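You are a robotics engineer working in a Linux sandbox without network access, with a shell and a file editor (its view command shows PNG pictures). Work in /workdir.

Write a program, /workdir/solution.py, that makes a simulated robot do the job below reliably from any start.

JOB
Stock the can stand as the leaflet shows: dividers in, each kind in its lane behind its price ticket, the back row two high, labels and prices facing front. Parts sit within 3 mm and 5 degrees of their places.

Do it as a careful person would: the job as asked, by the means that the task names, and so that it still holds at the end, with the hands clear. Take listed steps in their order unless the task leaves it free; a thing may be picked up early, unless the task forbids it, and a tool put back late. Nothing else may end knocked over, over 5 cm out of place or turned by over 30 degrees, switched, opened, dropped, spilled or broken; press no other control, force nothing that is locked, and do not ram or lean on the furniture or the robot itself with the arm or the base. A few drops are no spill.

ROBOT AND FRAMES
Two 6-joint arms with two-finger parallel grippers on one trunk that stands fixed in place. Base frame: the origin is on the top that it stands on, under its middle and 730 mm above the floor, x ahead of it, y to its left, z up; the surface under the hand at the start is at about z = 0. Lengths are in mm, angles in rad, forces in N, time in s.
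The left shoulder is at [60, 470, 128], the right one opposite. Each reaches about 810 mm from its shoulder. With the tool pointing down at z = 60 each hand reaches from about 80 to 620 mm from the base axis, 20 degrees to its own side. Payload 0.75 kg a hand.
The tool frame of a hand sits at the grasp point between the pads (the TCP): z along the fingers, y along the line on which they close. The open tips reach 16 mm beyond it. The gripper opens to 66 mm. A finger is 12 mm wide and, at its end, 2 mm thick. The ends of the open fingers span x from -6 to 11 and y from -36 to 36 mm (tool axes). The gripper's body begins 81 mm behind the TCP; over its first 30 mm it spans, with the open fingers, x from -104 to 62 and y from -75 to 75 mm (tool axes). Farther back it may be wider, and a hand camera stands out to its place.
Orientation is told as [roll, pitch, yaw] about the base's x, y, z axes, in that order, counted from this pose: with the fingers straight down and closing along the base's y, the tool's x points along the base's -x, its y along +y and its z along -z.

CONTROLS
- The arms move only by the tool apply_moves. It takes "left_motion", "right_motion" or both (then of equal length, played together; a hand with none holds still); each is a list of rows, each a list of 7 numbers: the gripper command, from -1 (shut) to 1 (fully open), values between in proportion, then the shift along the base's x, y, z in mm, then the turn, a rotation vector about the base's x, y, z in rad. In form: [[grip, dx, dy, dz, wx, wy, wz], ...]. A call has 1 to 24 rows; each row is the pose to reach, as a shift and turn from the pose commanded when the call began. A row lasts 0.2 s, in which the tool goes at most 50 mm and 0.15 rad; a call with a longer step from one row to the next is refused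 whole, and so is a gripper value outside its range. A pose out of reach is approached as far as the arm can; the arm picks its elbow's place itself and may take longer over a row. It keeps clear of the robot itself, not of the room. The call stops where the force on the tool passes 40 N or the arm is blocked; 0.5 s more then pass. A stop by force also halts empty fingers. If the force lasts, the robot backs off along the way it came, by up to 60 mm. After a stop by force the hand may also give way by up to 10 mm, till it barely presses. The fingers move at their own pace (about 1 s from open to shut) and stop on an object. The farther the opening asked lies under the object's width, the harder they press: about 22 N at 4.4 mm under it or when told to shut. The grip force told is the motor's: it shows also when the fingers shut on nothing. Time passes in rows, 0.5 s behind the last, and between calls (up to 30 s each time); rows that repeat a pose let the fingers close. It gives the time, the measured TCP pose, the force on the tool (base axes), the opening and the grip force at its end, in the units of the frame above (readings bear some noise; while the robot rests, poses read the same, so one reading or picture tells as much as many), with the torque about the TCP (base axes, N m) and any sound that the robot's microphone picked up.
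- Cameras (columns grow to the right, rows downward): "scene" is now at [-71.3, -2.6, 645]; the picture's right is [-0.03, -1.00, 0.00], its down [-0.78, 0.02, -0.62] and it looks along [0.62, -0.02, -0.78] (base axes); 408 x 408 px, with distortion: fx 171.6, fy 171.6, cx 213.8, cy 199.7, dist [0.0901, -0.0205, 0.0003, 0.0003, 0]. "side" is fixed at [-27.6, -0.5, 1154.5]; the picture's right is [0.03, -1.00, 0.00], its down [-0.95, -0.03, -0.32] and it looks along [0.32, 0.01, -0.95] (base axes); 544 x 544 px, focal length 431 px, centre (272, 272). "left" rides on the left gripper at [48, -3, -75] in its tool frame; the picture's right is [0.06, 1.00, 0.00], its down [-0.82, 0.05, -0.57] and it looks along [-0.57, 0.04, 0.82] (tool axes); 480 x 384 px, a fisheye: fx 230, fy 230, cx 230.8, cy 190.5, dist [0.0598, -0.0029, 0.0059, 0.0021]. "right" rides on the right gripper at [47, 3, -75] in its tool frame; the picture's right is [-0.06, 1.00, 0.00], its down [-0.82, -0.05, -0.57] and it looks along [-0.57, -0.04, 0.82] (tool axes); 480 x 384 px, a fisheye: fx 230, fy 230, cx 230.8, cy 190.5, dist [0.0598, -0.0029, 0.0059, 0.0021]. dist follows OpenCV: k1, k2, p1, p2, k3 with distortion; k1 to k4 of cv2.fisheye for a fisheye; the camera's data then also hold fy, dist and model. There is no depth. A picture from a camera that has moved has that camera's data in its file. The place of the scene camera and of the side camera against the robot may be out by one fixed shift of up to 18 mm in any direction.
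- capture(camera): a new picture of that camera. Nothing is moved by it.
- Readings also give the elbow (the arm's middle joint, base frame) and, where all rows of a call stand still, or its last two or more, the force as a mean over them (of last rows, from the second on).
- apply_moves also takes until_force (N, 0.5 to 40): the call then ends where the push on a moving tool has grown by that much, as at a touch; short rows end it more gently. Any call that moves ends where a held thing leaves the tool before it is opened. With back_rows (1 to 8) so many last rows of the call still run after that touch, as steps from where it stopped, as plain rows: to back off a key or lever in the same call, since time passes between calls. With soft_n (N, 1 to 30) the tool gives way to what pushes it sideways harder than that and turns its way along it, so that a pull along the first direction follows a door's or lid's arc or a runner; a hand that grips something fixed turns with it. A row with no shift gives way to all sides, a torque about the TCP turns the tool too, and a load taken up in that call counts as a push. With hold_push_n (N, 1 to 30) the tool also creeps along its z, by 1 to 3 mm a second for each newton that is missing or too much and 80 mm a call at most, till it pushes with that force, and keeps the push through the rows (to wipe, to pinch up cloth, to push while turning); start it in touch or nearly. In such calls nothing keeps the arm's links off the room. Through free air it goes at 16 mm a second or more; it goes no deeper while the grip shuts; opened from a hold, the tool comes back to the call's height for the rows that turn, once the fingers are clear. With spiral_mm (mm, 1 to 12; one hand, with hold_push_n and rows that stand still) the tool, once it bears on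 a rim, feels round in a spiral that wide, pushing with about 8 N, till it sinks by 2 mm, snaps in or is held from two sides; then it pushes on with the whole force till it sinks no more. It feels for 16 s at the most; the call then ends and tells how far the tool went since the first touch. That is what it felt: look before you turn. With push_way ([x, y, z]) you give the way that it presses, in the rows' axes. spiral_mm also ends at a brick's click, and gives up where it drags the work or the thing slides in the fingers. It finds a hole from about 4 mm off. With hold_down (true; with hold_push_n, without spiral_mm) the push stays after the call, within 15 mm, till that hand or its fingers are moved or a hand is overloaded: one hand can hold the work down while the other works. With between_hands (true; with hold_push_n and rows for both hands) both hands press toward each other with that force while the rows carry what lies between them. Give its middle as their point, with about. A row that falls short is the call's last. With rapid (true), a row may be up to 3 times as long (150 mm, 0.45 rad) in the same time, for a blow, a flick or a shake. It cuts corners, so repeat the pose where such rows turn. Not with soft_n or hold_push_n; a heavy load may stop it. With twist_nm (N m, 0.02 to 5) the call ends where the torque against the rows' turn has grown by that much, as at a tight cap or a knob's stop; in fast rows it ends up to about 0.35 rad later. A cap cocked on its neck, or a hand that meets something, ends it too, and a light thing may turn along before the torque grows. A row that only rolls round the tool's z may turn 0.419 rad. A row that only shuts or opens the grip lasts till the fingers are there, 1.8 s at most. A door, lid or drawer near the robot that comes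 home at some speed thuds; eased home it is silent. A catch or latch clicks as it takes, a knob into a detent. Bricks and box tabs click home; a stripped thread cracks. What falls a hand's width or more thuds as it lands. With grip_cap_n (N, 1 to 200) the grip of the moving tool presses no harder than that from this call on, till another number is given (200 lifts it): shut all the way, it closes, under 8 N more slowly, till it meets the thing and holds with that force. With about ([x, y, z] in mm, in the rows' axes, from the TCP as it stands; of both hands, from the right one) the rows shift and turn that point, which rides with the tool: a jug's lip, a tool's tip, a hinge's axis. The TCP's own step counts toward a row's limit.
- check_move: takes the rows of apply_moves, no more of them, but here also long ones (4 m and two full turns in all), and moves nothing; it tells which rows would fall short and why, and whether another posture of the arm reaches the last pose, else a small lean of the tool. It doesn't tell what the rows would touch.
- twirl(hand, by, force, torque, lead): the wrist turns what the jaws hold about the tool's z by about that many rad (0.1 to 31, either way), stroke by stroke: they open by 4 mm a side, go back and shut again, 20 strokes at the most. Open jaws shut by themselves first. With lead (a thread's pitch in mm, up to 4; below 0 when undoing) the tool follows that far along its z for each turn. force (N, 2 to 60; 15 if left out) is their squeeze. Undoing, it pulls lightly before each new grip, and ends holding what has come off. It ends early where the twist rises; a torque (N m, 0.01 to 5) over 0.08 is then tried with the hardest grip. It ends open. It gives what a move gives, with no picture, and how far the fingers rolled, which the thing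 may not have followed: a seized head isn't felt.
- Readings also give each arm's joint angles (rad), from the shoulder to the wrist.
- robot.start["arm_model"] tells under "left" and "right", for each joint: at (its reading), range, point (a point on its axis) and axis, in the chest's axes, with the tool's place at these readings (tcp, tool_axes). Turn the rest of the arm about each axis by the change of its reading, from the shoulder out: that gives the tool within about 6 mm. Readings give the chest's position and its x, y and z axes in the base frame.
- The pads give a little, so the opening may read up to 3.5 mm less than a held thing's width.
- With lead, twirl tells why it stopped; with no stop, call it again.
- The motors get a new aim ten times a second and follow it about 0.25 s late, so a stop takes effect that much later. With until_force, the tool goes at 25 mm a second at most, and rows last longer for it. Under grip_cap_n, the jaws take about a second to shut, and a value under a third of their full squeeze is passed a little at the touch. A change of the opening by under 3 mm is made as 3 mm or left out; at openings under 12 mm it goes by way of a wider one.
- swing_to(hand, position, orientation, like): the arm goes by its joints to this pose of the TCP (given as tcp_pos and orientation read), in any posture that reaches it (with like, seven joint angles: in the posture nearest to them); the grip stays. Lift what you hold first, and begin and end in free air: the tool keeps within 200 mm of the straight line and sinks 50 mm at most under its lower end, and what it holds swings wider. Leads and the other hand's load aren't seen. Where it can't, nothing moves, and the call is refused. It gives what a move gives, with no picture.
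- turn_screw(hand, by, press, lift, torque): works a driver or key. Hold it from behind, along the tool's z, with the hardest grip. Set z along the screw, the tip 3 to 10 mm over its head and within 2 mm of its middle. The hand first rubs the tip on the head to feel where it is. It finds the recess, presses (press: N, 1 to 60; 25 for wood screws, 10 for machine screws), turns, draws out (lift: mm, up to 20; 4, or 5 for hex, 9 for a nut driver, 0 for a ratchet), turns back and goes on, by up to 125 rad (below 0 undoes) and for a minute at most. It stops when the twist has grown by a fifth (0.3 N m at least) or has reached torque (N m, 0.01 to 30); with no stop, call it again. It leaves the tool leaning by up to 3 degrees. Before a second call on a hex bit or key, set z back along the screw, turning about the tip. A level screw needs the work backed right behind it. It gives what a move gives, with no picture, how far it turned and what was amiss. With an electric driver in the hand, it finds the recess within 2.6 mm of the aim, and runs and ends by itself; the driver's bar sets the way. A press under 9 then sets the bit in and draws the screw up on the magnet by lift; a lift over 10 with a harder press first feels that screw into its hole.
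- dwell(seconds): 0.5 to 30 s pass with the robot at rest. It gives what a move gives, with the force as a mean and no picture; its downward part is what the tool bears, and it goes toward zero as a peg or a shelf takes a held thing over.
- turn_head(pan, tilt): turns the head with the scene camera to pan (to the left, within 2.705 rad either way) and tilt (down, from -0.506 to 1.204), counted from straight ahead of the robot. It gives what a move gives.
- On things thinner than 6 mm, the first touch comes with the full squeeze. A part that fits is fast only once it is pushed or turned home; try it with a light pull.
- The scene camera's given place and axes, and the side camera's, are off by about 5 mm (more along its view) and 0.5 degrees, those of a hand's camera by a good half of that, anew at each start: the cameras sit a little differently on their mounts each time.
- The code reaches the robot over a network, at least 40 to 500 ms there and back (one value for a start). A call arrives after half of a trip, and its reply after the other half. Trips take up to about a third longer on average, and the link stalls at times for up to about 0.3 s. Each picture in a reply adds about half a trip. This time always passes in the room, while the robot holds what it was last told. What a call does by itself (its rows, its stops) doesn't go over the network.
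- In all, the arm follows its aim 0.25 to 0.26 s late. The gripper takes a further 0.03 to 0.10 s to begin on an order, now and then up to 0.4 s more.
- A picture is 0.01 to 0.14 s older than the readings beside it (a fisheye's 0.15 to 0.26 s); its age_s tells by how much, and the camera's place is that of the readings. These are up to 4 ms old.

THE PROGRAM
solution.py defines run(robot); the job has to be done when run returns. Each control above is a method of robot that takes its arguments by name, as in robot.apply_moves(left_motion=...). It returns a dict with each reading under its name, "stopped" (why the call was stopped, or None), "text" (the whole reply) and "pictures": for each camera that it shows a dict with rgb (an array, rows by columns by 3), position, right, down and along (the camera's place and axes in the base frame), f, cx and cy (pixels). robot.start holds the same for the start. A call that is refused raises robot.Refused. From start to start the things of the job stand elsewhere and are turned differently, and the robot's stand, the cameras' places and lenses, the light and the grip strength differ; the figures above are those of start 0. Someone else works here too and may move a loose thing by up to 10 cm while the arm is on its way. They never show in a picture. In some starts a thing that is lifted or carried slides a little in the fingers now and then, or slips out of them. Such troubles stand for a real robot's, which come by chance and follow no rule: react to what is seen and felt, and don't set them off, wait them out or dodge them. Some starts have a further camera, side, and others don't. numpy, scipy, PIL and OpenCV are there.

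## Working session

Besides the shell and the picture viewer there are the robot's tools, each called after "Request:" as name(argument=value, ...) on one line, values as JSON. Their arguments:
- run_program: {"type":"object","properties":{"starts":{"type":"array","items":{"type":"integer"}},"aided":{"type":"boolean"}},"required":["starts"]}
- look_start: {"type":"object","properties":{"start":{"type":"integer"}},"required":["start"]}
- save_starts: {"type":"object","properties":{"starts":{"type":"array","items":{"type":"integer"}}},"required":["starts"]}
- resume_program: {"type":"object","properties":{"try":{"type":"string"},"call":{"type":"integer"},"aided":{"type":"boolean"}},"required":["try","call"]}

Start 0 reads:
clock: 0.0
left_tcp_pos: [300.3, 470.2, 325.9]
left_orientation: [0.002, 0.007, -0.005]
left_contact_force: [0.1, 0.1, 0.2]
left_torque: [-0.02, 0.0, 0.02]
left_opening: 66.1
left_grip_force: 0.1
left_joint angles: [0.002, -0.337, 0.0, 1.587, -0.002, 1.901, -0.003]
left_elbow: [17.0, 470.1, 430.9]
right_tcp_pos: [292.3, -299.7, 353.1]
right_orientation: [-0.003, 0.005, 0.002]
right_contact_force: [0.5, 0.0, 0.5]
right_torque: [0.02, 0.03, -0.02]
right_opening: 66.1
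right_grip_force: 0.1
right_joint angles: [0.634, -0.148, 0.0, 1.311, 0.0, 1.988, 0.632]
right_elbow: [72.1, -461.9, 434.2]
chest position: [-0.1, 0.0, 128.2]
chest axes: [[1.0, 0.0, 0.0], [0.0, 1.0, 0.0], [0.0, 0.0, 1.0]]
head pan, tilt: [-0.03, 0.902]
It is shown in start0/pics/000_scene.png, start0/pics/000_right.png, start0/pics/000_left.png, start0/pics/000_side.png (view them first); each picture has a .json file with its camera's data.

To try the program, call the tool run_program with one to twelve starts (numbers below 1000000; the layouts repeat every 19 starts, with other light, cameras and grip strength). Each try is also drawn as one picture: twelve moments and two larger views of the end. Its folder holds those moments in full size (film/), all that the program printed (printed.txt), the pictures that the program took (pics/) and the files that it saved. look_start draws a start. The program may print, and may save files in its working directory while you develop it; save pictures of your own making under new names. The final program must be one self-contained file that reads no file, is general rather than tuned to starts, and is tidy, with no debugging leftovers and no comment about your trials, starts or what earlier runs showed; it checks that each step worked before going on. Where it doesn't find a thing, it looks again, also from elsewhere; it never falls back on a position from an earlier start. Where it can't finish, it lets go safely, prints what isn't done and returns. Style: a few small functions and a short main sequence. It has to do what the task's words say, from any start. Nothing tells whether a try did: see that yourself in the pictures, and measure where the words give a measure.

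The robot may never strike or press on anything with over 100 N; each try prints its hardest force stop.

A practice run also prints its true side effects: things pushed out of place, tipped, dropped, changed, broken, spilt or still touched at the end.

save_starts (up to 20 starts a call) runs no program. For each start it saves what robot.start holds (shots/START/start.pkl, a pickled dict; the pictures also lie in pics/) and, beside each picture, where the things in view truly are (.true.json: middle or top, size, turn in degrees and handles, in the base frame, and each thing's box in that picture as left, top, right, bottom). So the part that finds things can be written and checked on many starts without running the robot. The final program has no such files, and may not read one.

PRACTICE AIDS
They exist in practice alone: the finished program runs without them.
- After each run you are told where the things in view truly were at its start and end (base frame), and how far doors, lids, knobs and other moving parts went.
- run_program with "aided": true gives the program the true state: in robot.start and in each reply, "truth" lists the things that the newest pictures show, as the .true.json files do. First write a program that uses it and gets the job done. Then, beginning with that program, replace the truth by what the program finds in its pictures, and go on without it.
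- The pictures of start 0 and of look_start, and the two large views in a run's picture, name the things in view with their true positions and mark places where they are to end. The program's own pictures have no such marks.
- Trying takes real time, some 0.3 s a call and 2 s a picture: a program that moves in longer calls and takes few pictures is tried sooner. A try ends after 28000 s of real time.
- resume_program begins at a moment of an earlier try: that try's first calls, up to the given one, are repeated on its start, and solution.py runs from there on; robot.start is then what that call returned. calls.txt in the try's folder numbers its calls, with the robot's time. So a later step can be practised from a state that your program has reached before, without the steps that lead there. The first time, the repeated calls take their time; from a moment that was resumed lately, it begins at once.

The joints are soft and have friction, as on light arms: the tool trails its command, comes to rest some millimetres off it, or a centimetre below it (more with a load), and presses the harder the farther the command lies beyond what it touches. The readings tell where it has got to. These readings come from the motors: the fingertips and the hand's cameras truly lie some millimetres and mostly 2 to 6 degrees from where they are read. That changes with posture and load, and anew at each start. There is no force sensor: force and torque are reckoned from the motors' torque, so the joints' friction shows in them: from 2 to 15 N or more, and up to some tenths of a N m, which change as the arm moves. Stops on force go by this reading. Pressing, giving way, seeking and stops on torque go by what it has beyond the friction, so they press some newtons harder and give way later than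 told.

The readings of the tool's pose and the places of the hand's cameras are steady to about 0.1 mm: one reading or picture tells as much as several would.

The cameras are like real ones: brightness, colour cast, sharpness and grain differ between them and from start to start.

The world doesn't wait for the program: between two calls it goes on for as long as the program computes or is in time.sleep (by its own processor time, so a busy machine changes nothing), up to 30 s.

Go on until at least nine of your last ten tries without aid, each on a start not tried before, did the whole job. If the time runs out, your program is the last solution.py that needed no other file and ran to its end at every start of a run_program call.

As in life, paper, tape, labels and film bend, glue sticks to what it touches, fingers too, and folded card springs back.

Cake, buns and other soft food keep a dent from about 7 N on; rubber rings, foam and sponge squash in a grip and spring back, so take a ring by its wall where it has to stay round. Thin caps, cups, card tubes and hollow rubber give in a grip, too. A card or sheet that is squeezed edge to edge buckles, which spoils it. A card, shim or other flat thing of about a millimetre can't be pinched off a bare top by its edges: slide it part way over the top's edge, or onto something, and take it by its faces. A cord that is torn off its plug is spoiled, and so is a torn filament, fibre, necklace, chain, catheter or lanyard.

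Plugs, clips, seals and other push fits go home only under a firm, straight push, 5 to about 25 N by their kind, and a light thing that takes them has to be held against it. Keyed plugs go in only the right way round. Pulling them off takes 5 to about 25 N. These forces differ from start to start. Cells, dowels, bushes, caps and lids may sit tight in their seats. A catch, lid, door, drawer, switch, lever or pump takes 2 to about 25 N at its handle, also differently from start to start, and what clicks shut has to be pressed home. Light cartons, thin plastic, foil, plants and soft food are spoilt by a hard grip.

```bash
cd /workdir; ls -laR . | head -50; for f in start0/pics/*.json; do echo $f; cat $f; echo; done
```

```text
.:
total 16
drwxr-xr-x  4 agent agent 4096 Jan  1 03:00 .
drwxr-xr-x 22 root  root  4096 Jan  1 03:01 ..
drwxr-xr-x  2 agent agent 4096 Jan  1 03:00 pics
drwxr-xr-x  3 agent agent 4096 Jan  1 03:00 start0

./pics:
total 8
drwxr-xr-x 2 agent agent 4096 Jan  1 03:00 .
drwxr-xr-x 4 agent agent 4096 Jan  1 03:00 ..

./start0:
total 12
drwxr-xr-x 3 agent agent 4096 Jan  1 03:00 .
drwxr-xr-x 4 agent agent 4096 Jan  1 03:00 ..
drwxr-xr-x 2 agent agent 4096 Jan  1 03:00 pics

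./start0/pics:
total 1264
drwxr-xr-x 2 agent agent   4096 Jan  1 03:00 .
drwxr-xr-x 3 agent agent   4096 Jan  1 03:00 ..
-rw-r--r-- 1 agent agent    269 Jan  1  1970 000_left.json
-rw-r--r-- 1 agent agent 316989 Jan  1  1970 000_left.png
-rw-r--r-- 1 agent agent    271 Jan  1  1970 000_right.json
-rw-r--r-- 1 agent agent 296127 Jan  1  1970 000_right.png
-rw-r--r-- 1 agent agent    272 Jan  1  1970 000_scene.json
-rw-r--r-- 1 agent agent 239786 Jan  1  1970 000_scene.png
-rw-r--r-- 1 agent agent    195 Jan  1  1970 000_side.json
-rw-r--r-- 1 agent agent 405874 Jan  1  1970 000_side.png
start0/pics/000_left.json
{"position": [252.1, 467.7, 401.6], "right": [-0.056, 0.9985, 0.0025], "down": [0.8207, 0.0446, 0.5696], "along": [0.5686, 0.034, -0.8219], "f": 230.0, "cx": 230.8, "cy": 190.5, "fy": 230.0, "dist": [0.0598, -0.0029, 0.0059, 0.0021], "model": "fisheye", "age_s": 0.192}
start0/pics/000_right.json
{"position": [244.9, -296.2, 428.6], "right": [0.0576, 0.9983, -0.0046], "down": [0.82, -0.0447, 0.5707], "along": [0.5695, -0.0367, -0.8212], "f": 230.0, "cx": 230.8, "cy": 190.5, "fy": 230.0, "dist": [0.0598, -0.0029, 0.0059, 0.0021], "model": "fisheye", "age_s": 0.24}
start0/pics/000_scene.json
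{"position": [-71.3, -2.6, 645.0], "right": [-0.0299, -0.9996, 0.0], "down": [-0.784, 0.0234, -0.6203], "along": [0.6201, -0.0185, -0.7843], "f": 171.6, "cx": 213.8, "cy": 199.7, "fy": 171.6, "dist": [0.0901, -0.0205, 0.0003, 0.0003, 0], "model": "radial", "age_s": 0.015}
start0/pics/000_side.json
{"position": [-27.6, -0.5, 1154.5], "right": [0.0282, -0.9996, 0.0], "down": [-0.9485, -0.0267, -0.3157], "along": [0.3156, 0.0089, -0.9489], "f": 431.4, "cx": 272.0, "cy": 272.0, "age_s": 0.023}
```

View /workdir/start0/pics/000_scene.png

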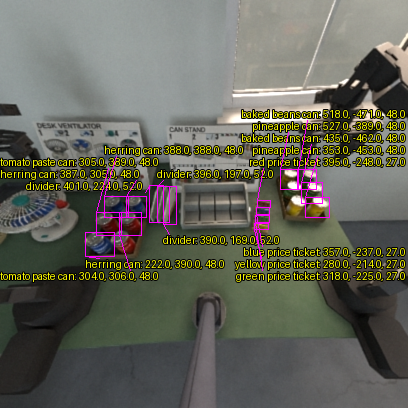

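View /workdir/start0/pics/000_side.png

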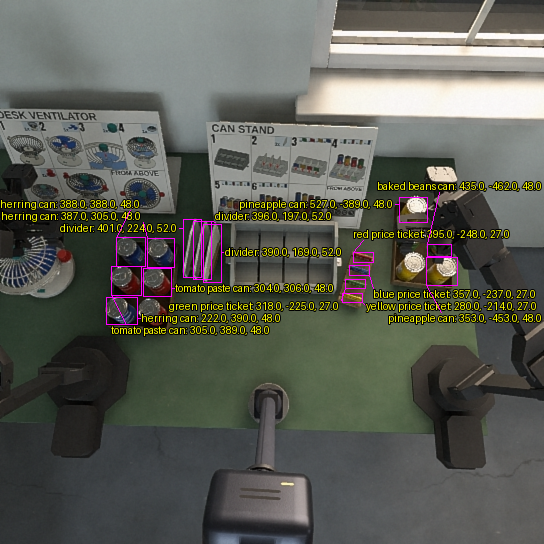

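View /workdir/start0/pics/000_left.png

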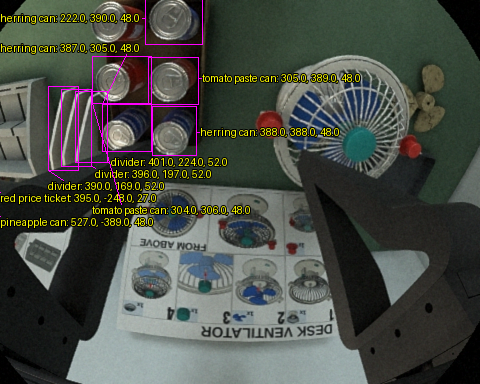

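View /workdir/start0/pics/000_right.png

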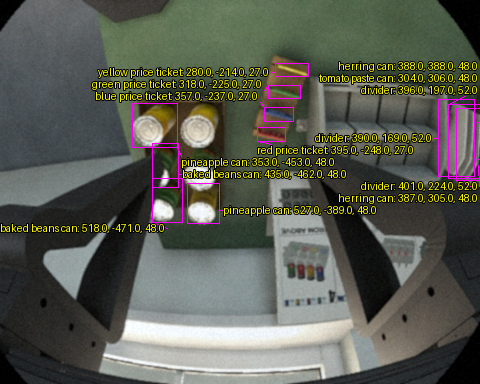

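Request:
save_starts(starts=[0,1,2,3,4,5,6,7,8,9,10,11,12,13,14,15,16,17,18])

```text
shots/0: start.pkl, pics/000_scene.true.json, pics/000_right.true.json, pics/000_left.true.json, pics/000_side.true.json
shots/1: start.pkl, pics/000_scene.true.json, pics/000_right.true.json, pics/000_left.true.json, pics/000_side.true.json
start 2: the simulator could not run this start; take another
shots/3: start.pkl, pics/000_scene.true.json, pics/000_right.true.json, pics/000_left.true.json, pics/000_side.true.json
shots/4: start.pkl, pics/000_scene.true.json, pics/000_right.true.json, pics/000_left.true.json, pics/000_side.true.json
shots/5: start.pkl, pics/000_scene.true.json, pics/000_right.true.json, pics/000_left.true.json, pics/000_side.true.json
shots/6: start.pkl, pics/000_scene.true.json, pics/000_right.true.json, pics/000_left.true.json, pics/000_side.true.json
shots/7: start.pkl, pics/000_scene.true.json, pics/000_right.true.json, pics/000_left.true.json, pics/000_side.true.json
shots/8: start.pkl, pics/000_scene.true.json, pics/000_right.true.json, pics/000_left.true.json, pics/000_side.true.json
shots/9: start.pkl, pics/000_scene.true.json, pics/000_right.true.json, pics/000_left.true.json, pics/000_side.true.json
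shots/10: start.pkl, pics/000_scene.true.json, pics/000_right.true.json, pics/000_left.true.json, pics/000_side.true.json
shots/11: start.pkl, pics/000_scene.true.json, pics/000_right.true.json, pics/000_left.true.json, pics/000_side.true.json
shots/12: start.pkl, pics/000_scene.true.json, pics/000_right.true.json, pics/000_left.true.json, pics/000_side.true.json
shots/13: start.pkl, pics/000_scene.true.json, pics/000_right.true.json, pics/000_left.true.json, pics/000_side.true.json
shots/14: start.pkl, pics/000_scene.true.json, pics/000_right.true.json, pics/000_left.true.json, pics/000_side.true.json
shots/15: start.pkl, pics/000_scene.true.json, pics/000_right.true.json, pics/000_left.true.json, pics/000_side.true.json
shots/16: start.pkl, pics/000_scene.true.json, pics/000_right.true.json, pics/000_left.true.json, pics/000_side.true.json
shots/17: start.pkl, pics/000_scene.true.json, pics/000_right.true.json, pics/000_left.true.json, pics/000_side.true.json
shots/18: start.pkl, pics/000_scene.true.json, pics/000_right.true.json, pics/000_left.true.json, pics/000_side.true.json
```

```bash
cd /workdir; nproc; free -g; python3 -c "import sys,numpy,scipy,cv2,PIL;print(sys.version,numpy.__version__,scipy.__version__,cv2.__version__,PIL.__version__)"; pip list 2>/dev/null
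```

```text
2
               total        used        free      shared  buff/cache   available
Mem:               3           0           3           0           0           3
Swap:              0           0           0
3.13.15 (main, Aug  5 2026, 12:25:43) [GCC 15.3.0] 2.3.5 1.16.1 4.12.0 12.3.0
```

```bash
cd /workdir; ls shots/0 shots/0/pics; cat shots/0/pics/000_side.true.json | python3 -m json.tool --compact; python3 -c "
import pickle
s=pickle.load(open('shots/0/start.pkl','rb'))
for k,v in s.items():
    if k=='pictures':
        for c,p in v.items(): print(c,{a:(b if a!='rgb' else b.shape) for a,b in p.items()})
    else: print(k,v)
"
```

```text
shots/0:
pics
start.pkl

shots/0/pics:
000_left.json
000_left.png
000_left.true.json
000_right.json
000_right.png
000_right.true.json
000_scene.json
000_scene.png
000_scene.true.json
000_side.json
000_side.png
000_side.true.json
{"time_s":0.0,"things":[{"name":"divider","centre":[401.0,224.0,52.0],"size":[6.0,140.0,90.0],"yaw":-102.0,"tilt":0,"foot_top_z":[7.0,97.0],"box":[183,219,201,277]},{"name":"divider","centre":[396.0,197.0,52.0],"size":[6.0,140.0,90.0],"yaw":-102.0,"tilt":0,"foot_top_z":[7.0,97.0],"box":[193,221,211,279]},{"name":"divider","centre":[390.0,169.0,52.0],"size":[6.0,140.0,90.0],"yaw":-102.0,"tilt":0,"foot_top_z":[7.0,97.0],"box":[203,224,221,282]},{"name":"blue price ticket","centre":[357.0,-237.0,27.0],"size":[50.0,3.0,40.0],"yaw":-107.0,"tilt":0,"foot_top_z":[7.0,47.0],"box":[349,265,369,275]},{"name":"yellow price ticket","centre":[280.0,-214.0,27.0],"size":[50.0,3.0,40.0],"yaw":-107.0,"tilt":0,"foot_top_z":[7.0,47.0],"box":[342,293,362,302]},{"name":"red price ticket","centre":[395.0,-248.0,27.0],"size":[50.0,3.0,40.0],"yaw":-107.0,"tilt":0,"foot_top_z":[7.0,47.0],"box":[353,252,373,262]},{"name":"green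 price ticket","centre":[318.0,-225.0,27.0],"size":[50.0,3.0,40.0],"yaw":-107.0,"tilt":0,"foot_top_z":[7.0,47.0],"box":[345,279,365,288]},{"name":"herring can","centre":[222.0,390.0,48.0],"size":[53.0,53.0,88.0],"yaw":-57.0,"tilt":0,"foot_top_z":[4.0,92.0],"box":[106,297,137,324]},{"name":"pineapple can","centre":[353.0,-453.0,48.0],"size":[53.0,53.0,88.0],"yaw":-62.0,"tilt":0,"foot_top_z":[4.0,92.0],"box":[426,257,457,285]},{"name":"tomato paste can","centre":[304.0,306.0,48.0],"size":[53.0,53.0,88.0],"yaw":-89.0,"tilt":0,"foot_top_z":[4.0,92.0],"box":[143,268,171,296]},{"name":"baked beans can","centre":[435.0,-462.0,48.0],"size":[53.0,53.0,88.0],"yaw":-120.0,"tilt":0,"foot_top_z":[4.0,92.0],"box":[427,244,451,256]},{"name":"herring can","centre":[387.0,305.0,48.0],"size":[53.0,53.0,88.0],"yaw":-140.0,"tilt":0,"foot_top_z":[4.0,92.0],"box":[147,238,174,267]},{"name":"pineapple can","centre":[527.0,-389.0,48.0],"size":[53.0,53.0,88.0],"yaw":-109.0,"tilt":0,"foot_top_z":[4.0,92.0],"box":[399,197,427,222]},{"name":"tomato paste can","centre":[305.0,389.0,48.0],"size":[53.0,53.0,88.0],"yaw":-101.0,"tilt":0,"foot_top_z":[4.0,92.0],"box":[111,266,141,295]},{"name":"baked beans can","centre":[518.0,-471.0,48.0],"size":[53.0,53.0,88.0],"yaw":-146.0,"tilt":0,"foot_top_z":[4.0,92.0]},{"name":"herring can","centre":[388.0,388.0,48.0],"size":[53.0,53.0,88.0],"yaw":-140.0,"tilt":0,"foot_top_z":[4.0,92.0],"box":[116,237,145,266]}]}
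stopped None
text clock: 0.0
left_tcp_pos: [300.3, 470.2, 325.9]
left_orientation: [0.002, 0.007, -0.005]
left_contact_force: [0.1, 0.1, 0.2]
left_torque: [-0.02, 0.0, 0.02]
left_opening: 66.1
left_grip_force: 0.1
left_joint angles: [0.002, -0.337, 0.0, 1.587, -0.002, 1.901, -0.003]
left_elbow: [17.0, 470.1, 430.9]
right_tcp_pos: [292.3, -299.7, 353.1]
right_orientation: [-0.003, 0.005, 0.002]
right_contact_force: [0.5, 0.0, 0.5]
right_torque: [0.02, 0.03, -0.02]
right_opening: 66.1
right_grip_force: 0.1
right_joint angles: [0.634, -0.148, 0.0, 1.311, 0.0, 1.988, 0.632]
right_elbow: [72.1, -461.9, 434.2]
chest position: [-0.1, 0.0, 128.2]
chest axes: [[1.0, 0.0, 0.0], [0.0, 1.0, 0.0], [0.0, 0.0, 1.0]]
head pan, tilt: [-0.03, 0.902]
clock 0.0
left_tcp_pos [300.3, 470.2, 325.9]
left_orientation [0.002, 0.007, -0.005]
left_contact_force [0.1, 0.1, 0.2]
left_torque [-0.02, 0.0, 0.02]
left_opening 66.1
left_grip_force 0.1
left_joint angles [0.002, -0.337, 0.0, 1.587, -0.002, 1.901, -0.003]
left_elbow [17.0, 470.1, 430.9]
right_tcp_pos [292.3, -299.7, 353.1]
right_orientation [-0.003, 0.005, 0.002]
right_contact_force [0.5, 0.0, 0.5]
right_torque [0.02, 0.03, -0.02]
right_opening 66.1
right_grip_force 0.1
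right_joint angles [0.634, -0.148, 0.0, 1.311, 0.0, 1.988, 0.632]
right_elbow [72.1, -461.9, 434.2]
chest position [-0.1, 0.0, 128.2]
chest axes [[1.0, 0.0, 0.0], [0.0, 1.0, 0.0], [0.0, 0.0, 1.0]]
head pan, tilt [-0.03, 0.902]
scene {'position': array([-71.3,  -2.6, 645. ]), 'right': array([-0.0299, -0.9996,  0.    ]), 'down': array([-0.784 ,  0.0234, -0.6203]), 'along': array([ 0.6201, -0.0185, -0.7843]), 'f': 171.6, 'cx': 213.8, 'cy': 199.7, 'fy': 171.6, 'dist': array([ 0.0901, -0.0205,  0.0003,  0.0003,  0.    ]), 'model': 'radial', 'age_s': 0.015, 'rgb': (408, 408, 3)}
right {'position': array([ 244.9, -296.2,  428.6]), 'right': array([ 0.0576,  0.9983, -0.0046]), 'down': array([ 0.82  , -0.0447,  0.5707]), 'along': array([ 0.5695, -0.0367, -0.8212]), 'f': 230.0, 'cx': 230.8, 'cy': 190.5, 'fy': 230.0, 'dist': array([ 0.0598, -0.0029,  0.0059,  0.0021]), 'model': 'fisheye', 'age_s': 0.24, 'rgb': (384, 480, 3)}
left {'position': array([252.1, 467.7, 401.6]), 'right': array([-0.056 ,  0.9985,  0.0025]), 'down': array([0.8207, 0.0446, 0.5696]), 'along': array([ 0.5686,  0.034 , -0.8219]), 'f': 230.0, 'cx': 230.8, 'cy': 190.5, 'fy': 230.0, 'dist': array([ 0.0598, -0.0029,  0.0059,  0.0021]), 'model': 'fisheye', 'age_s': 0.192, 'rgb': (384, 480, 3)}
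side {'position': array([-2.7600e+01, -5.0000e-01,  1.1545e+03]), 'right': array([ 0.0282, -0.9996,  0.    ]), 'down': array([-0.9485, -0.0267, -0.3157]), 'along': array([ 0.3156,  0.0089, -0.9489]), 'f': 431.4, 'cx': 272.0, 'cy': 272.0, 'age_s': 0.023, 'rgb': (544, 544, 3)}
arm_model {'left': {'at': [0.00227, -0.33685, 0.00017, 1.58633, -0.00262, 1.90014, -0.00401], 'range': [[-3.05433, 3.05433], [-1.81514, 1.22173], [0.0, 0.0], [0.03491, 3.10669], [-3.05433, 3.05433], [-1.8326, 2.19911], [-3.05433, 3.05433]], 'point': [[60.0, 470.0, -48.0], [60.0, 470.0, 0.0], [60.0, 470.0, 0.0], [17.0, 470.1, 302.9], [206.8, 469.7, 366.0], [301.7, 469.5, 397.6], [300.9, 469.7, 292.9]], 'axis': [[0.0, 0.0, -1.0], [0.0022, 1.0, 0.0], [0.0, 0.0, 0.0], [0.0022, 1.0, 0.0], [-0.9488, 0.0021, -0.3159], [0.0014, 1.0, 0.0024], [0.008, -0.0024, 1.0]], 'slides': [False, False, False, False, False, False, False], 'tcp': [300.2, 470.0, 197.9], 'tool_axes': [[-1.0, 0.0045, 0.0072], [0.0046, 1.0, 0.0024], [-0.0072, 0.0024, -1.0]]}, 'right': {'at': [0.63303, -0.14905, 0.0, 1.31039, 0.0007, 1.9881, 0.63111], 'range': [[-3.05433, 3.05433], [-1.81514, 1.22173], [0.0, 0.0], [0.03491, 3.10669], [-3.05433, 3.05433], [-1.8326, 2.19911], [-3.05433, 3.05433]], 'point': [[60.0, -470.0, -48.0], [60.0, -470.0, 0.0], [60.0, -470.0, 0.0], [71.6, -461.5, 305.6], [219.5, -353.0, 385.2], [293.5, -298.7, 425.0], [292.8, -299.1, 320.2]], 'axis': [[0.0, 0.0, 1.0], [-0.5916, 0.8063, 0.0], [0.0, 0.0, 0.0], [-0.5916, 0.8063, 0.0], [0.7396, 0.5427, 0.398], [-0.5918, 0.8061, 0.0006], [-0.0068, -0.0043, -1.0]], 'slides': [False, False, False, False, False, False, False], 'tcp': [292.2, -299.6, 225.2], 'tool_axes': [[-1.0, -0.0013, 0.006], [-0.0014, 1.0, -0.0043], [-0.006, -0.0043, -1.0]]}}
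```

Request:
look_start(start=1)

```text
clock: 0.0
left_tcp_pos: [300.1, 470.3, 313.4]
left_orientation: [0.002, 0.007, -0.003]
left_contact_force: [0.0, -0.2, 0.3]
left_torque: [-0.01, 0.02, -0.02]
left_opening: 65.9
left_grip_force: 0.1
left_joint angles: [0.002, -0.349, 0.0, 1.641, -0.002, 1.857, -0.003]
left_elbow: [13.0, 470.1, 430.0]
right_tcp_pos: [345.9, -477.4, 316.6]
right_orientation: [-0.002, 0.009, -0.002]
right_contact_force: [-0.3, -0.7, -0.5]
right_torque: [0.03, -0.03, 0.0]
right_opening: 65.9
right_grip_force: 0.0
right_joint angles: [-0.024, -0.199, 0.0, 1.491, -0.003, 1.859, -0.024]
right_elbow: [59.2, -470.1, 433.9]
chest position: [0.0, -0.1, 127.9]
chest axes: [[1.0, 0.0004, 0.0], [-0.0004, 1.0, 0.0], [0.0, 0.0, 1.0]]
head pan, tilt: [-0.052, 1.033]
pictures: runs/002_start1/pics/000_scene.png, runs/002_start1/pics/000_right.png, runs/002_start1/pics/000_left.png, runs/002_start1/pics/000_side.png
```

```bash
cd /workdir; mkdir -p v; cat > mont.py <<'E'
import sys,cv2,numpy as np
def mont(files,out,cols=3,scale=1.0,crop=None):
    ims=[]
    for f in files:
        im=cv2.imread(f) if isinstance(f,str) else f
        if im is None: continue
        if crop: im=im[crop[1]:crop[3],crop[0]:crop[2]]
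        im=cv2.resize(im,None,fx=scale,fy=scale,interpolation=cv2.INTER_CUBIC)
        if isinstance(f,str): cv2.putText(im,f[-32:],(3,12),cv2.FONT_HERSHEY_SIMPLEX,0.4,(0,255,255),1)
        ims.append(im)
    h=max(i.shape[0] for i in ims);w=max(i.shape[1] for i in ims)
    rows=(len(ims)+cols-1)//cols
    M=np.zeros((rows*h,cols*w,3),np.uint8)
    for k,i in enumerate(ims): M[k//cols*h:k//cols*h+i.shape[0],k%cols*w:k%cols*w+i.shape[1]]=i
    cv2.imwrite(out,M)
if __name__=='__main__':
    mont(sys.argv[4:],sys.argv[1],int(sys.argv[2]),float(sys.argv[3]))
E
python3 -c "
from mont import *
mont(['shots/0/pics/000_side.png'],'v/a.png',1,4,(90,100,470,340))
mont([f'shots/{i}/pics/000_side.png' for i in [1,3,4,5,6,7,8,9,10]],'v/b.png',3,1.1,(0,60,544,420))
mont([f'shots/{i}/pics/000_side.png' for i in range(11,19)],'v/c.png',3,1.1,(0,60,544,420))
"
```

```text
(no output)
```

View /workdir/v/a.png

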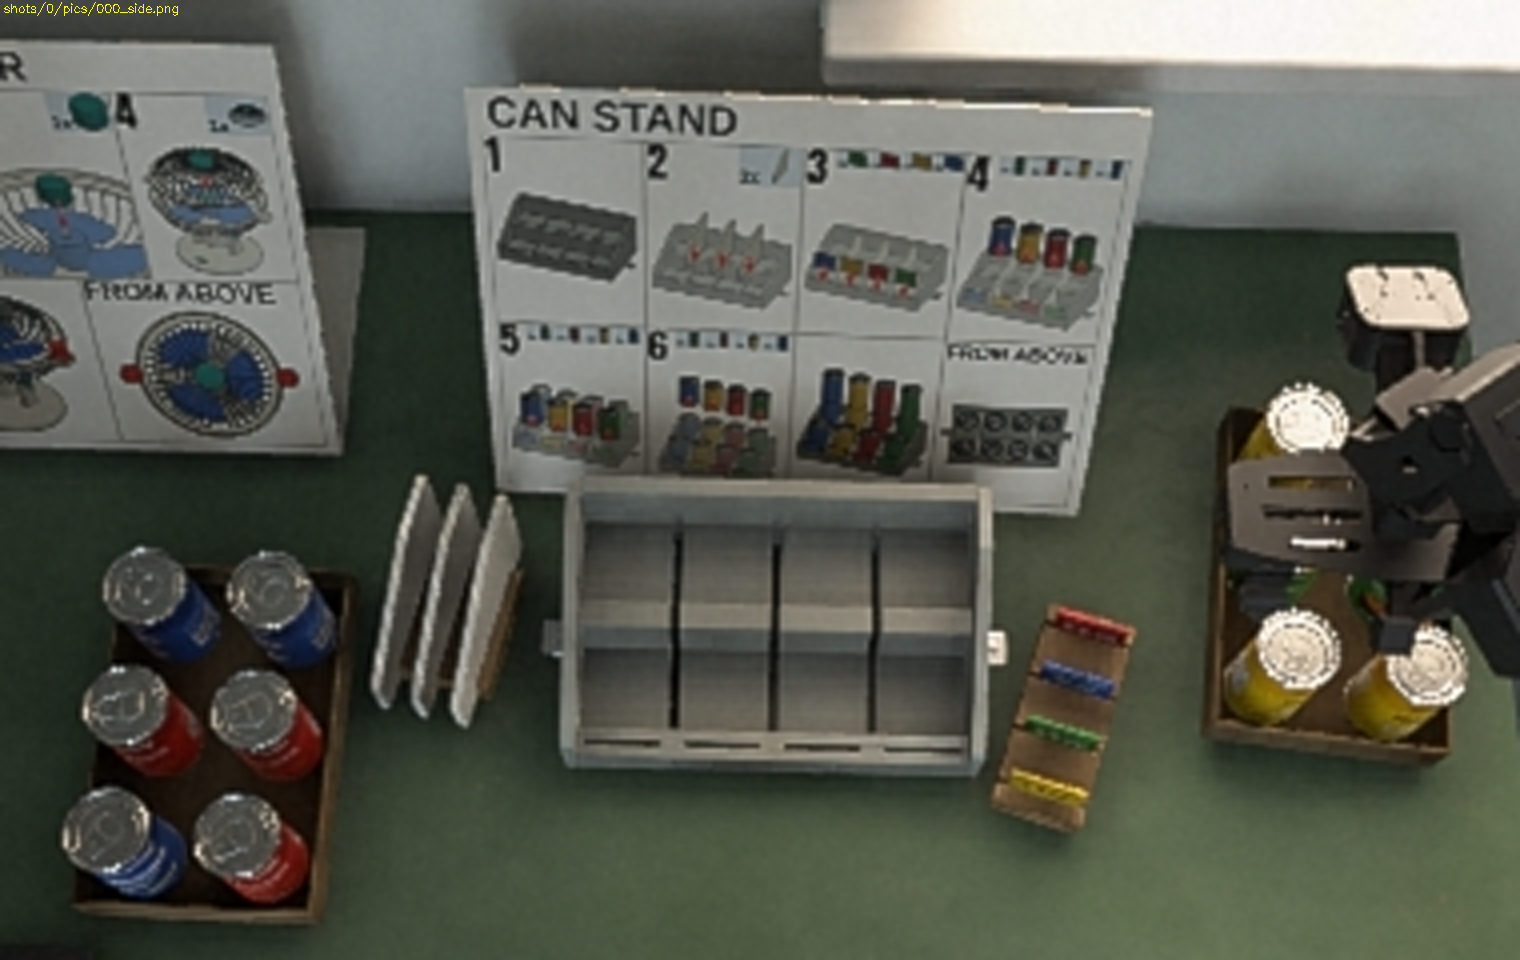

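View /workdir/v/b.png

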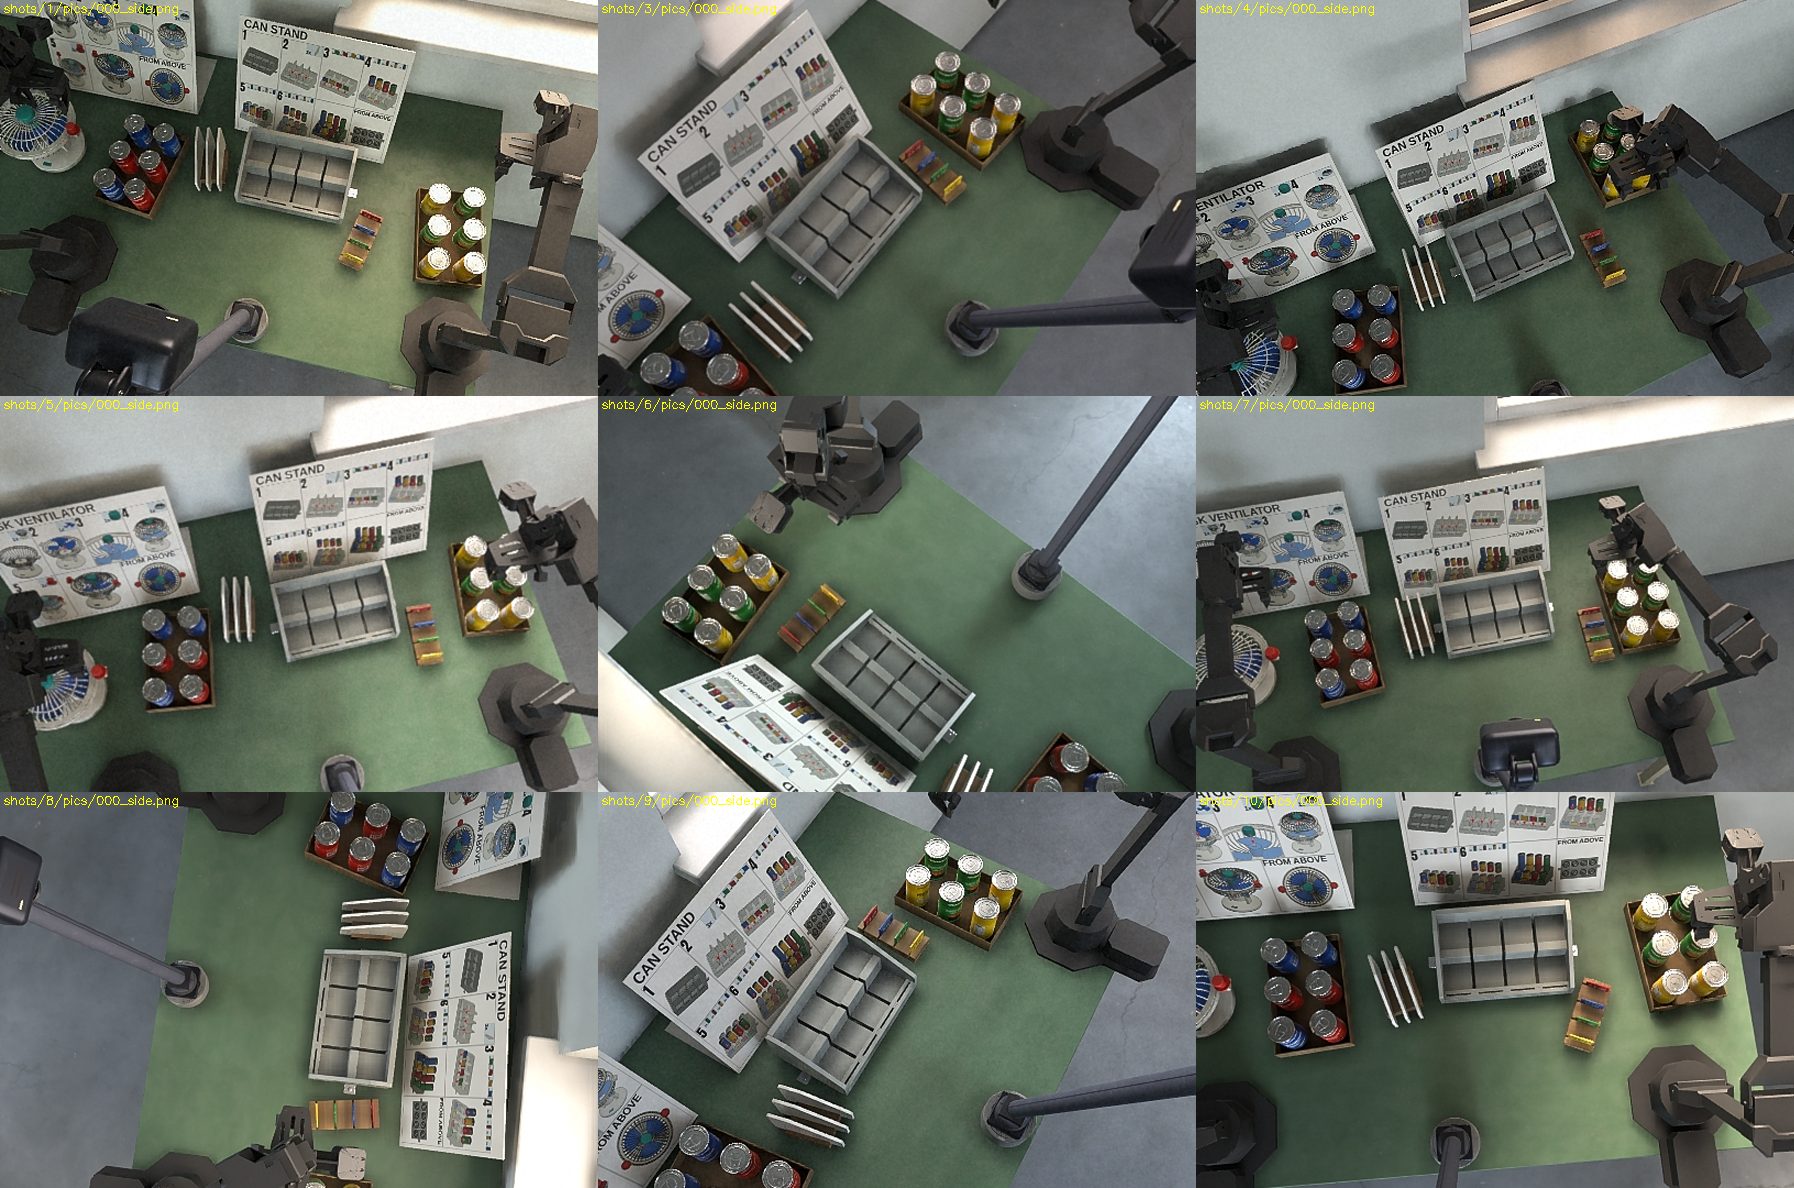

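View /workdir/v/c.png

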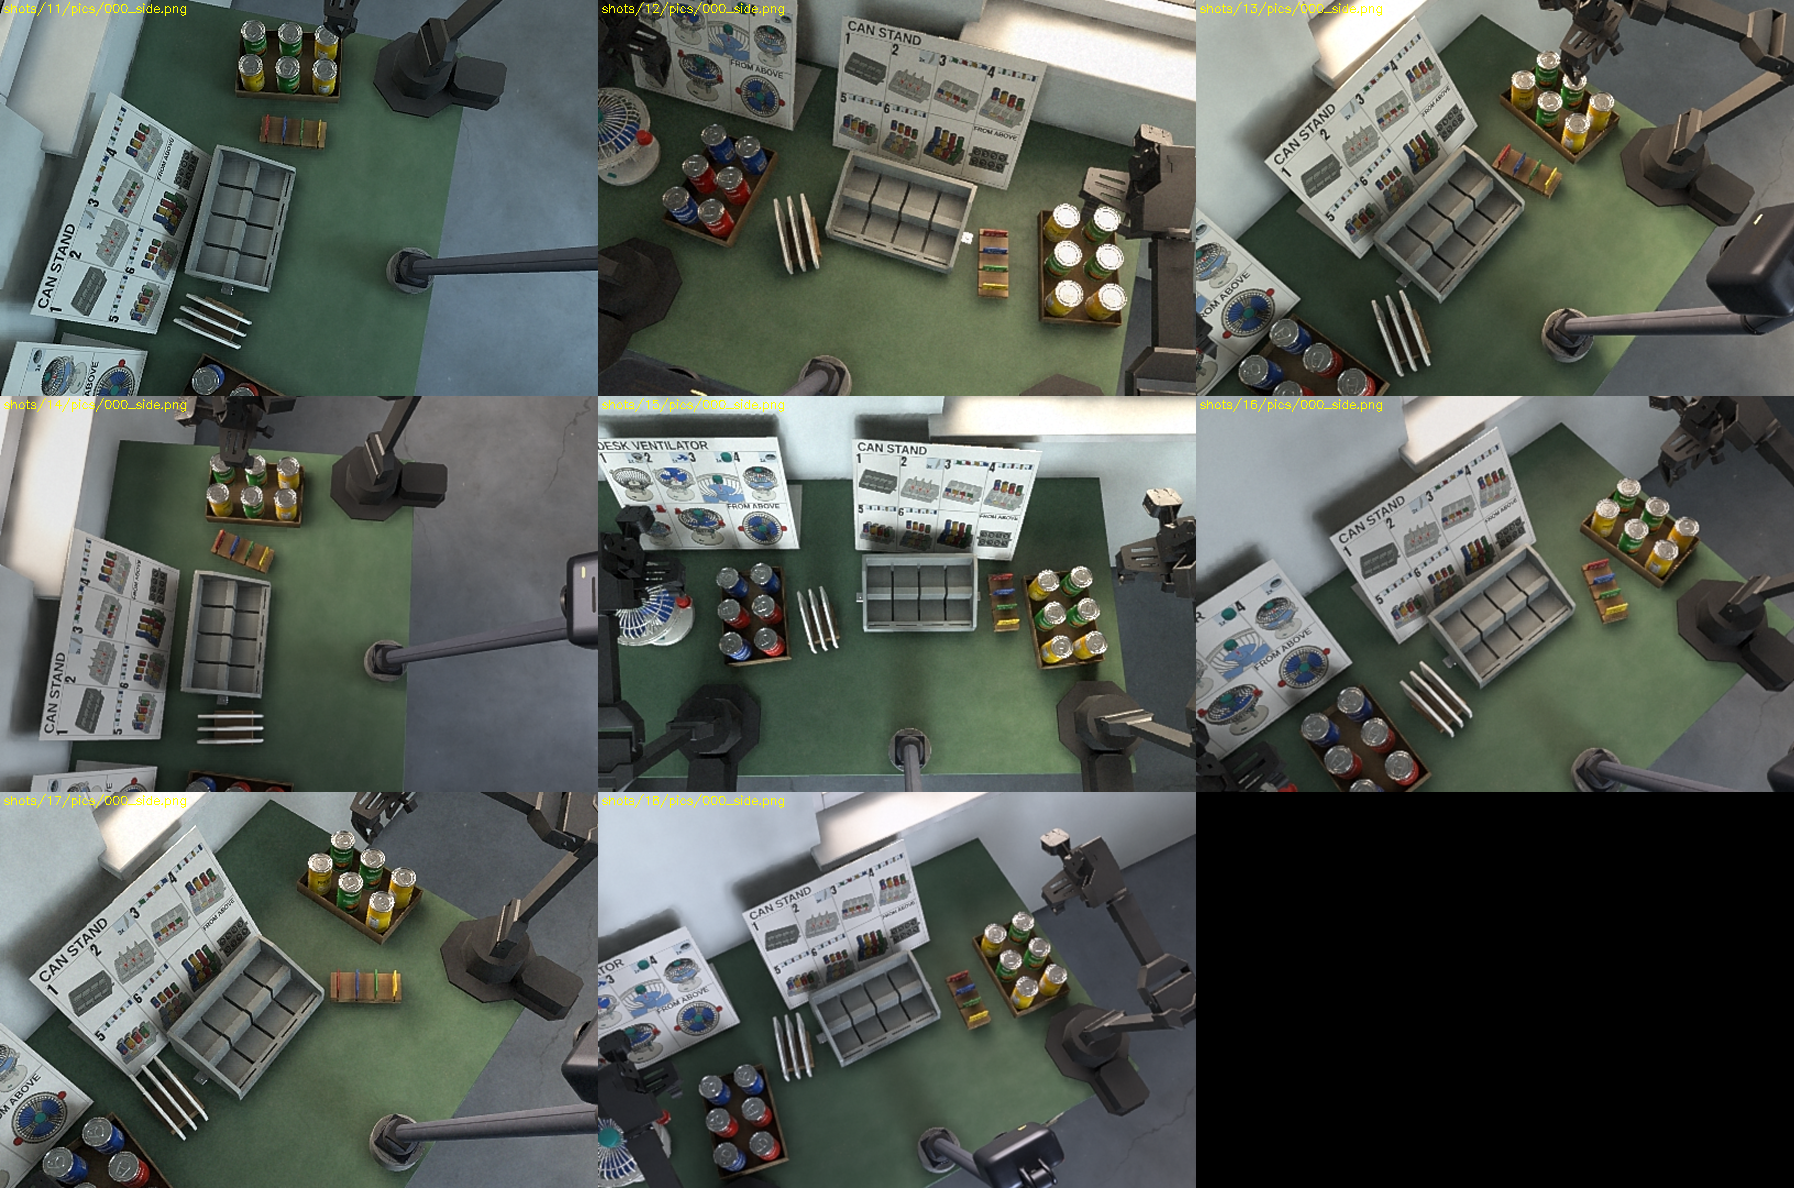

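```bash
cd /workdir; python3 -c "
import json,glob,pickle
for i in [0,1,3,4,5,6,7,8,9,10,11,12,13,14,15,16,17,18]:
    T={}
    for f in glob.glob(f'shots/{i}/pics/*.true.json'):
        for t in json.load(open(f))['things']:
            T[(t['name'],tuple(t['centre']))]=t
    s=pickle.load(open(f'shots/{i}/start.pkl','rb'))
    print(i,len(T),s['left_tcp_pos'],s['right_tcp_pos'],s['head pan, tilt'],s['pictures']['scene']['position'],s['pictures']['scene']['f'],s['pictures']['left']['f'])
    print('   ',' '.join(f\"{k[0][:3]}{k[0].split()[-1][0]}({k[1][0]:.0f},{k[1][1]:.0f},{t['yaw']:.0f})\" for k,t in sorted(T.items())))
"
```

```text
0 16 [300.3, 470.2, 325.9] [292.3, -299.7, 353.1] [-0.03, 0.902] [-71.3  -2.6 645. ] 171.6 230.0
    bakc(435,-462,-120) bakc(518,-471,-146) blut(357,-237,-107) divd(390,169,-102) divd(396,197,-102) divd(401,224,-102) gret(318,-225,-107) herc(222,390,-57) herc(387,305,-140) herc(388,388,-140) pinc(353,-453,-62) pinc(527,-389,-109) redt(395,-248,-107) tomc(304,306,-89) tomc(305,389,-101) yelt(280,-214,-107)
1 16 [300.1, 470.3, 313.4] [345.9, -477.4, 316.6] [-0.052, 1.033] [-81.6  -4.1 634. ] 195.8 230.0
    bakc(323,-480,-107) bakc(406,-470,-133) blut(284,-231,-102) divd(371,228,-79) divd(377,201,-79) divd(382,173,-79) gret(245,-223,-102) herc(249,425,-63) herc(405,324,-145) herc(414,406,-146) pinc(241,-489,-50) pinc(396,-388,-96) redt(323,-239,-102) tomc(322,333,-95) tomc(331,416,-106) yelt(206,-214,-102)
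3 16 [300.4, 469.8, 326.2] [300.3, -470.4, 322.5] [0.026, 1.175] [-94.    1.7 623.7] 182.0 230.0
    bakc(296,-434,-117) bakc(379,-440,-144) blut(284,-237,-100) divd(302,200,-93) divd(304,228,-93) divd(305,256,-93) gret(244,-230,-100) herc(233,440,-65) herc(386,334,-147) herc(398,416,-148) pinc(213,-428,-60) pinc(384,-357,-107) redt(323,-244,-100) tomc(304,346,-97) tomc(316,428,-108) yelt(205,-223,-100)
4 16 [300.1, 470.6, 326.1] [284.7, -307.2, 330.1] [-0.03, 0.838] [-66.8  -2.8 650.8] 197.2 230.0
    bakc(504,-500,-117) bakc(587,-504,-143) blut(284,-292,-93) divd(391,123,-95) divd(393,151,-95) divd(396,179,-95) gret(244,-290,-93) herc(243,390,-73) herc(378,264,-156) herc(402,343,-156) pinc(421,-495,-59) pinc(592,-421,-106) redt(324,-294,-93) tomc(299,287,-105) tomc(322,367,-117) yelt(204,-288,-93)
5 16 [300.1, 470.4, 325.9] [302.5, -376.8, 338.3] [-0.094, 0.798] [-64.6  -9.1 654.7] 150.9 230.0
    bakc(361,-520,-122) bakc(443,-533,-149) blut(306,-287,-95) divd(436,126,-101) divd(442,154,-101) divd(447,181,-101) gret(266,-284,-95) herc(283,371,-64) herc(436,266,-147) herc(447,348,-147) pinc(279,-508,-65) pinc(455,-451,-112) redt(345,-290,-95) tomc(354,277,-96) tomc(365,359,-108) yelt(226,-281,-95)
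6 16 [299.9, 470.1, 325.9] [273.8, -316.9, 350.5] [-0.093, 0.977] [-77.2  -7.8 638.6] 187.5 230.0
    bakc(479,-520,-106) bakc(562,-510,-133) blut(406,-311,-91) divd(460,189,-79) divd(465,161,-79) divd(471,134,-79) gret(366,-311,-91) herc(281,360,-58) herc(445,273,-140) herc(447,356,-141) pinc(397,-531,-49) pinc(551,-427,-96) redt(446,-312,-91) tomc(362,275,-90) tomc(364,358,-101) yelt(326,-310,-91)
7 16 [396.9, 469.7, 282.3] [321.5, -345.8, 287.3] [-0.105, 1.002] [-79.3  -8.4 636.5] 182.7 230.0
    bakc(338,-505,-113) bakc(421,-504,-140) blut(302,-333,-91) divd(383,159,-85) divd(385,131,-85) divd(388,103,-85) gret(262,-333,-91) herc(269,358,-51) herc(434,373,-134) herc(442,290,-134) pinc(255,-505,-56) pinc(420,-421,-102) redt(342,-334,-91) tomc(352,365,-95) tomc(359,282,-83) yelt(222,-332,-91)
8 16 [300.3, 470.5, 326.0] [283.2, -308.7, 359.3] [-0.066, 1.089] [-86.3  -4.9 629.8] 166.5 230.0
    bakc(336,-492,-115) bakc(419,-494,-141) blut(404,-236,-81) divd(393,223,-86) divd(395,195,-86) divd(396,167,-86) gret(364,-242,-81) herc(295,435,-74) herc(429,307,-156) herc(454,387,-157) pinc(253,-491,-57) pinc(421,-411,-104) redt(443,-230,-81) tomc(350,332,-105) tomc(374,411,-117) yelt(325,-249,-81)
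9 16 [300.0, 470.4, 310.8] [347.2, -392.4, 313.8] [-0.082, 1.054] [-83.4  -6.3 632.4] 152.7 230.0
    bakc(318,-445,-115) bakc(401,-447,-141) blut(420,-252,-93) divd(315,214,-77) divd(321,187,-77) divd(328,160,-77) gret(380,-250,-93) herc(293,392,-49) herc(457,414,-132) herc(469,332,-131) pinc(235,-444,-57) pinc(402,-364,-104) redt(459,-254,-93) tomc(375,403,-92) tomc(386,321,-80) yelt(340,-248,-93)
10 16 [300.4, 470.3, 326.8] [300.3, -470.3, 323.4] [-0.18, 0.998] [-79.9 -14.6 636.8] 160.7 230.0
    bakc(372,-540,-107) bakc(455,-530,-133) blut(262,-306,-113) divd(319,126,-75) divd(326,99,-75) divd(334,72,-75) gret(225,-290,-113) herc(248,324,-52) herc(413,337,-135) herc(420,255,-134) pinc(290,-549,-50) pinc(445,-448,-96) redt(299,-322,-113) tomc(331,331,-95) tomc(337,248,-84) yelt(188,-274,-113)
11 16 [300.2, 470.3, 326.5] [252.3, -374.8, 334.9] [-0.042, 0.923] [-72.9  -3.6 643.1] 173.9 230.0
    bakc(371,-463,-105) bakc(453,-451,-132) blut(341,-261,-84) divd(387,169,-103) divd(393,196,-103) divd(400,224,-103) gret(302,-265,-84) herc(239,437,-72) herc(377,313,-155) herc(399,393,-155) pinc(288,-475,-48) pinc(441,-369,-94) redt(381,-256,-84) tomc(297,335,-104) tomc(319,415,-116) yelt(262,-269,-84)
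12 16 [396.7, 469.6, 298.5] [356.1, -394.6, 303.0] [0.003, 0.916] [-7.230e+01  2.000e-01  6.437e+02] 157.8 230.0
    bakc(401,-464,-101) bakc(481,-445,-127) blut(366,-246,-76) divd(251,187,-60) divd(265,163,-60) divd(279,139,-60) gret(327,-255,-76) herc(249,422,-59) herc(411,331,-142) herc(415,414,-143) pinc(320,-482,-43) pinc(463,-364,-90) redt(405,-236,-76) tomc(328,335,-91) tomc(332,418,-103) yelt(288,-265,-76)
13 16 [396.5, 469.8, 279.6] [272.7, -369.2, 285.4] [-0.028, 1.126] [-89.4  -2.  627. ] 203.4 230.0
    bakc(337,-467,-119) bakc(420,-476,-146) blut(318,-243,-81) divd(238,187,-119) divd(252,212,-119) divd(265,236,-119) gret(278,-250,-81) herc(240,421,-51) herc(405,437,-134) herc(413,354,-134) pinc(255,-459,-62) pinc(428,-393,-108) redt(357,-237,-81) tomc(322,429,-95) tomc(330,346,-83) yelt(239,-256,-81)
14 16 [397.0, 470.8, 295.9] [338.9, -365.1, 300.3] [-0.014, 0.925] [-72.9  -1.2 643. ] 176.2 230.0
    bakc(356,-454,-113) bakc(439,-454,-140) blut(393,-260,-108) divd(351,214,-86) divd(354,186,-86) divd(356,158,-86) gret(355,-248,-108) herc(247,422,-60) herc(408,330,-142) herc(413,413,-143) pinc(273,-455,-56) pinc(438,-371,-103) redt(432,-273,-108) tomc(325,335,-92) tomc(330,418,-103) yelt(317,-236,-108)
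15 16 [300.4, 469.9, 325.9] [320.2, -427.2, 336.1] [0.007, 0.997] [-7.840e+01  5.000e-01  6.369e+02] 180.5 230.0
    bakc(327,-437,-107) bakc(409,-427,-134) blut(390,-248,-86) divd(308,251,-77) divd(315,224,-77) divd(321,197,-77) gret(351,-251,-86) herc(249,423,-49) herc(414,443,-133) herc(424,361,-132) pinc(244,-446,-50) pinc(400,-345,-97) redt(430,-245,-86) tomc(331,433,-93) tomc(342,351,-81) yelt(311,-254,-86)
16 16 [300.2, 470.5, 312.4] [300.2, -452.2, 316.5] [-0.152, 1.148] [-92.3 -10.4 625.5] 160.9 230.0
    bakc(346,-525,-106) bakc(428,-514,-133) blut(306,-321,-114) divd(322,181,-83) divd(325,153,-83) divd(329,125,-83) gret(270,-305,-114) herc(260,375,-57) herc(424,289,-140) herc(425,372,-140) pinc(264,-536,-49) pinc(418,-432,-95) redt(343,-338,-114) tomc(341,290,-89) tomc(343,373,-101) yelt(233,-288,-114)
17 16 [300.1, 470.5, 316.3] [337.6, -379.7, 320.1] [-0.04, 0.986] [-77.6  -3.3 637.9] 193.0 230.0
    bakc(391,-481,-115) bakc(474,-483,-141) blut(254,-232,-55) divd(390,170,-100) divd(395,198,-100) divd(400,226,-100) gret(222,-255,-55) herc(296,443,-68) herc(442,328,-151) herc(459,409,-151) pinc(308,-479,-58) pinc(476,-400,-104) redt(287,-209,-55) tomc(361,345,-100) tomc(377,426,-112) yelt(189,-278,-55)
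18 16 [300.7, 470.2, 325.8] [300.2, -469.8, 322.6] [-0.002, 1.15] [-9.160e+01 -1.000e-01  6.255e+02] 151.6 230.0
    bakc(319,-470,-116) bakc(402,-473,-143) blut(325,-261,-96) divd(377,171,-107) divd(385,197,-107) divd(393,224,-107) gret(285,-257,-96) herc(207,436,-66) herc(357,325,-149) herc(371,407,-150) pinc(236,-466,-59) pinc(406,-390,-106) redt(364,-265,-96) tomc(275,340,-98) tomc(289,422,-110) yelt(245,-252,-96)
```

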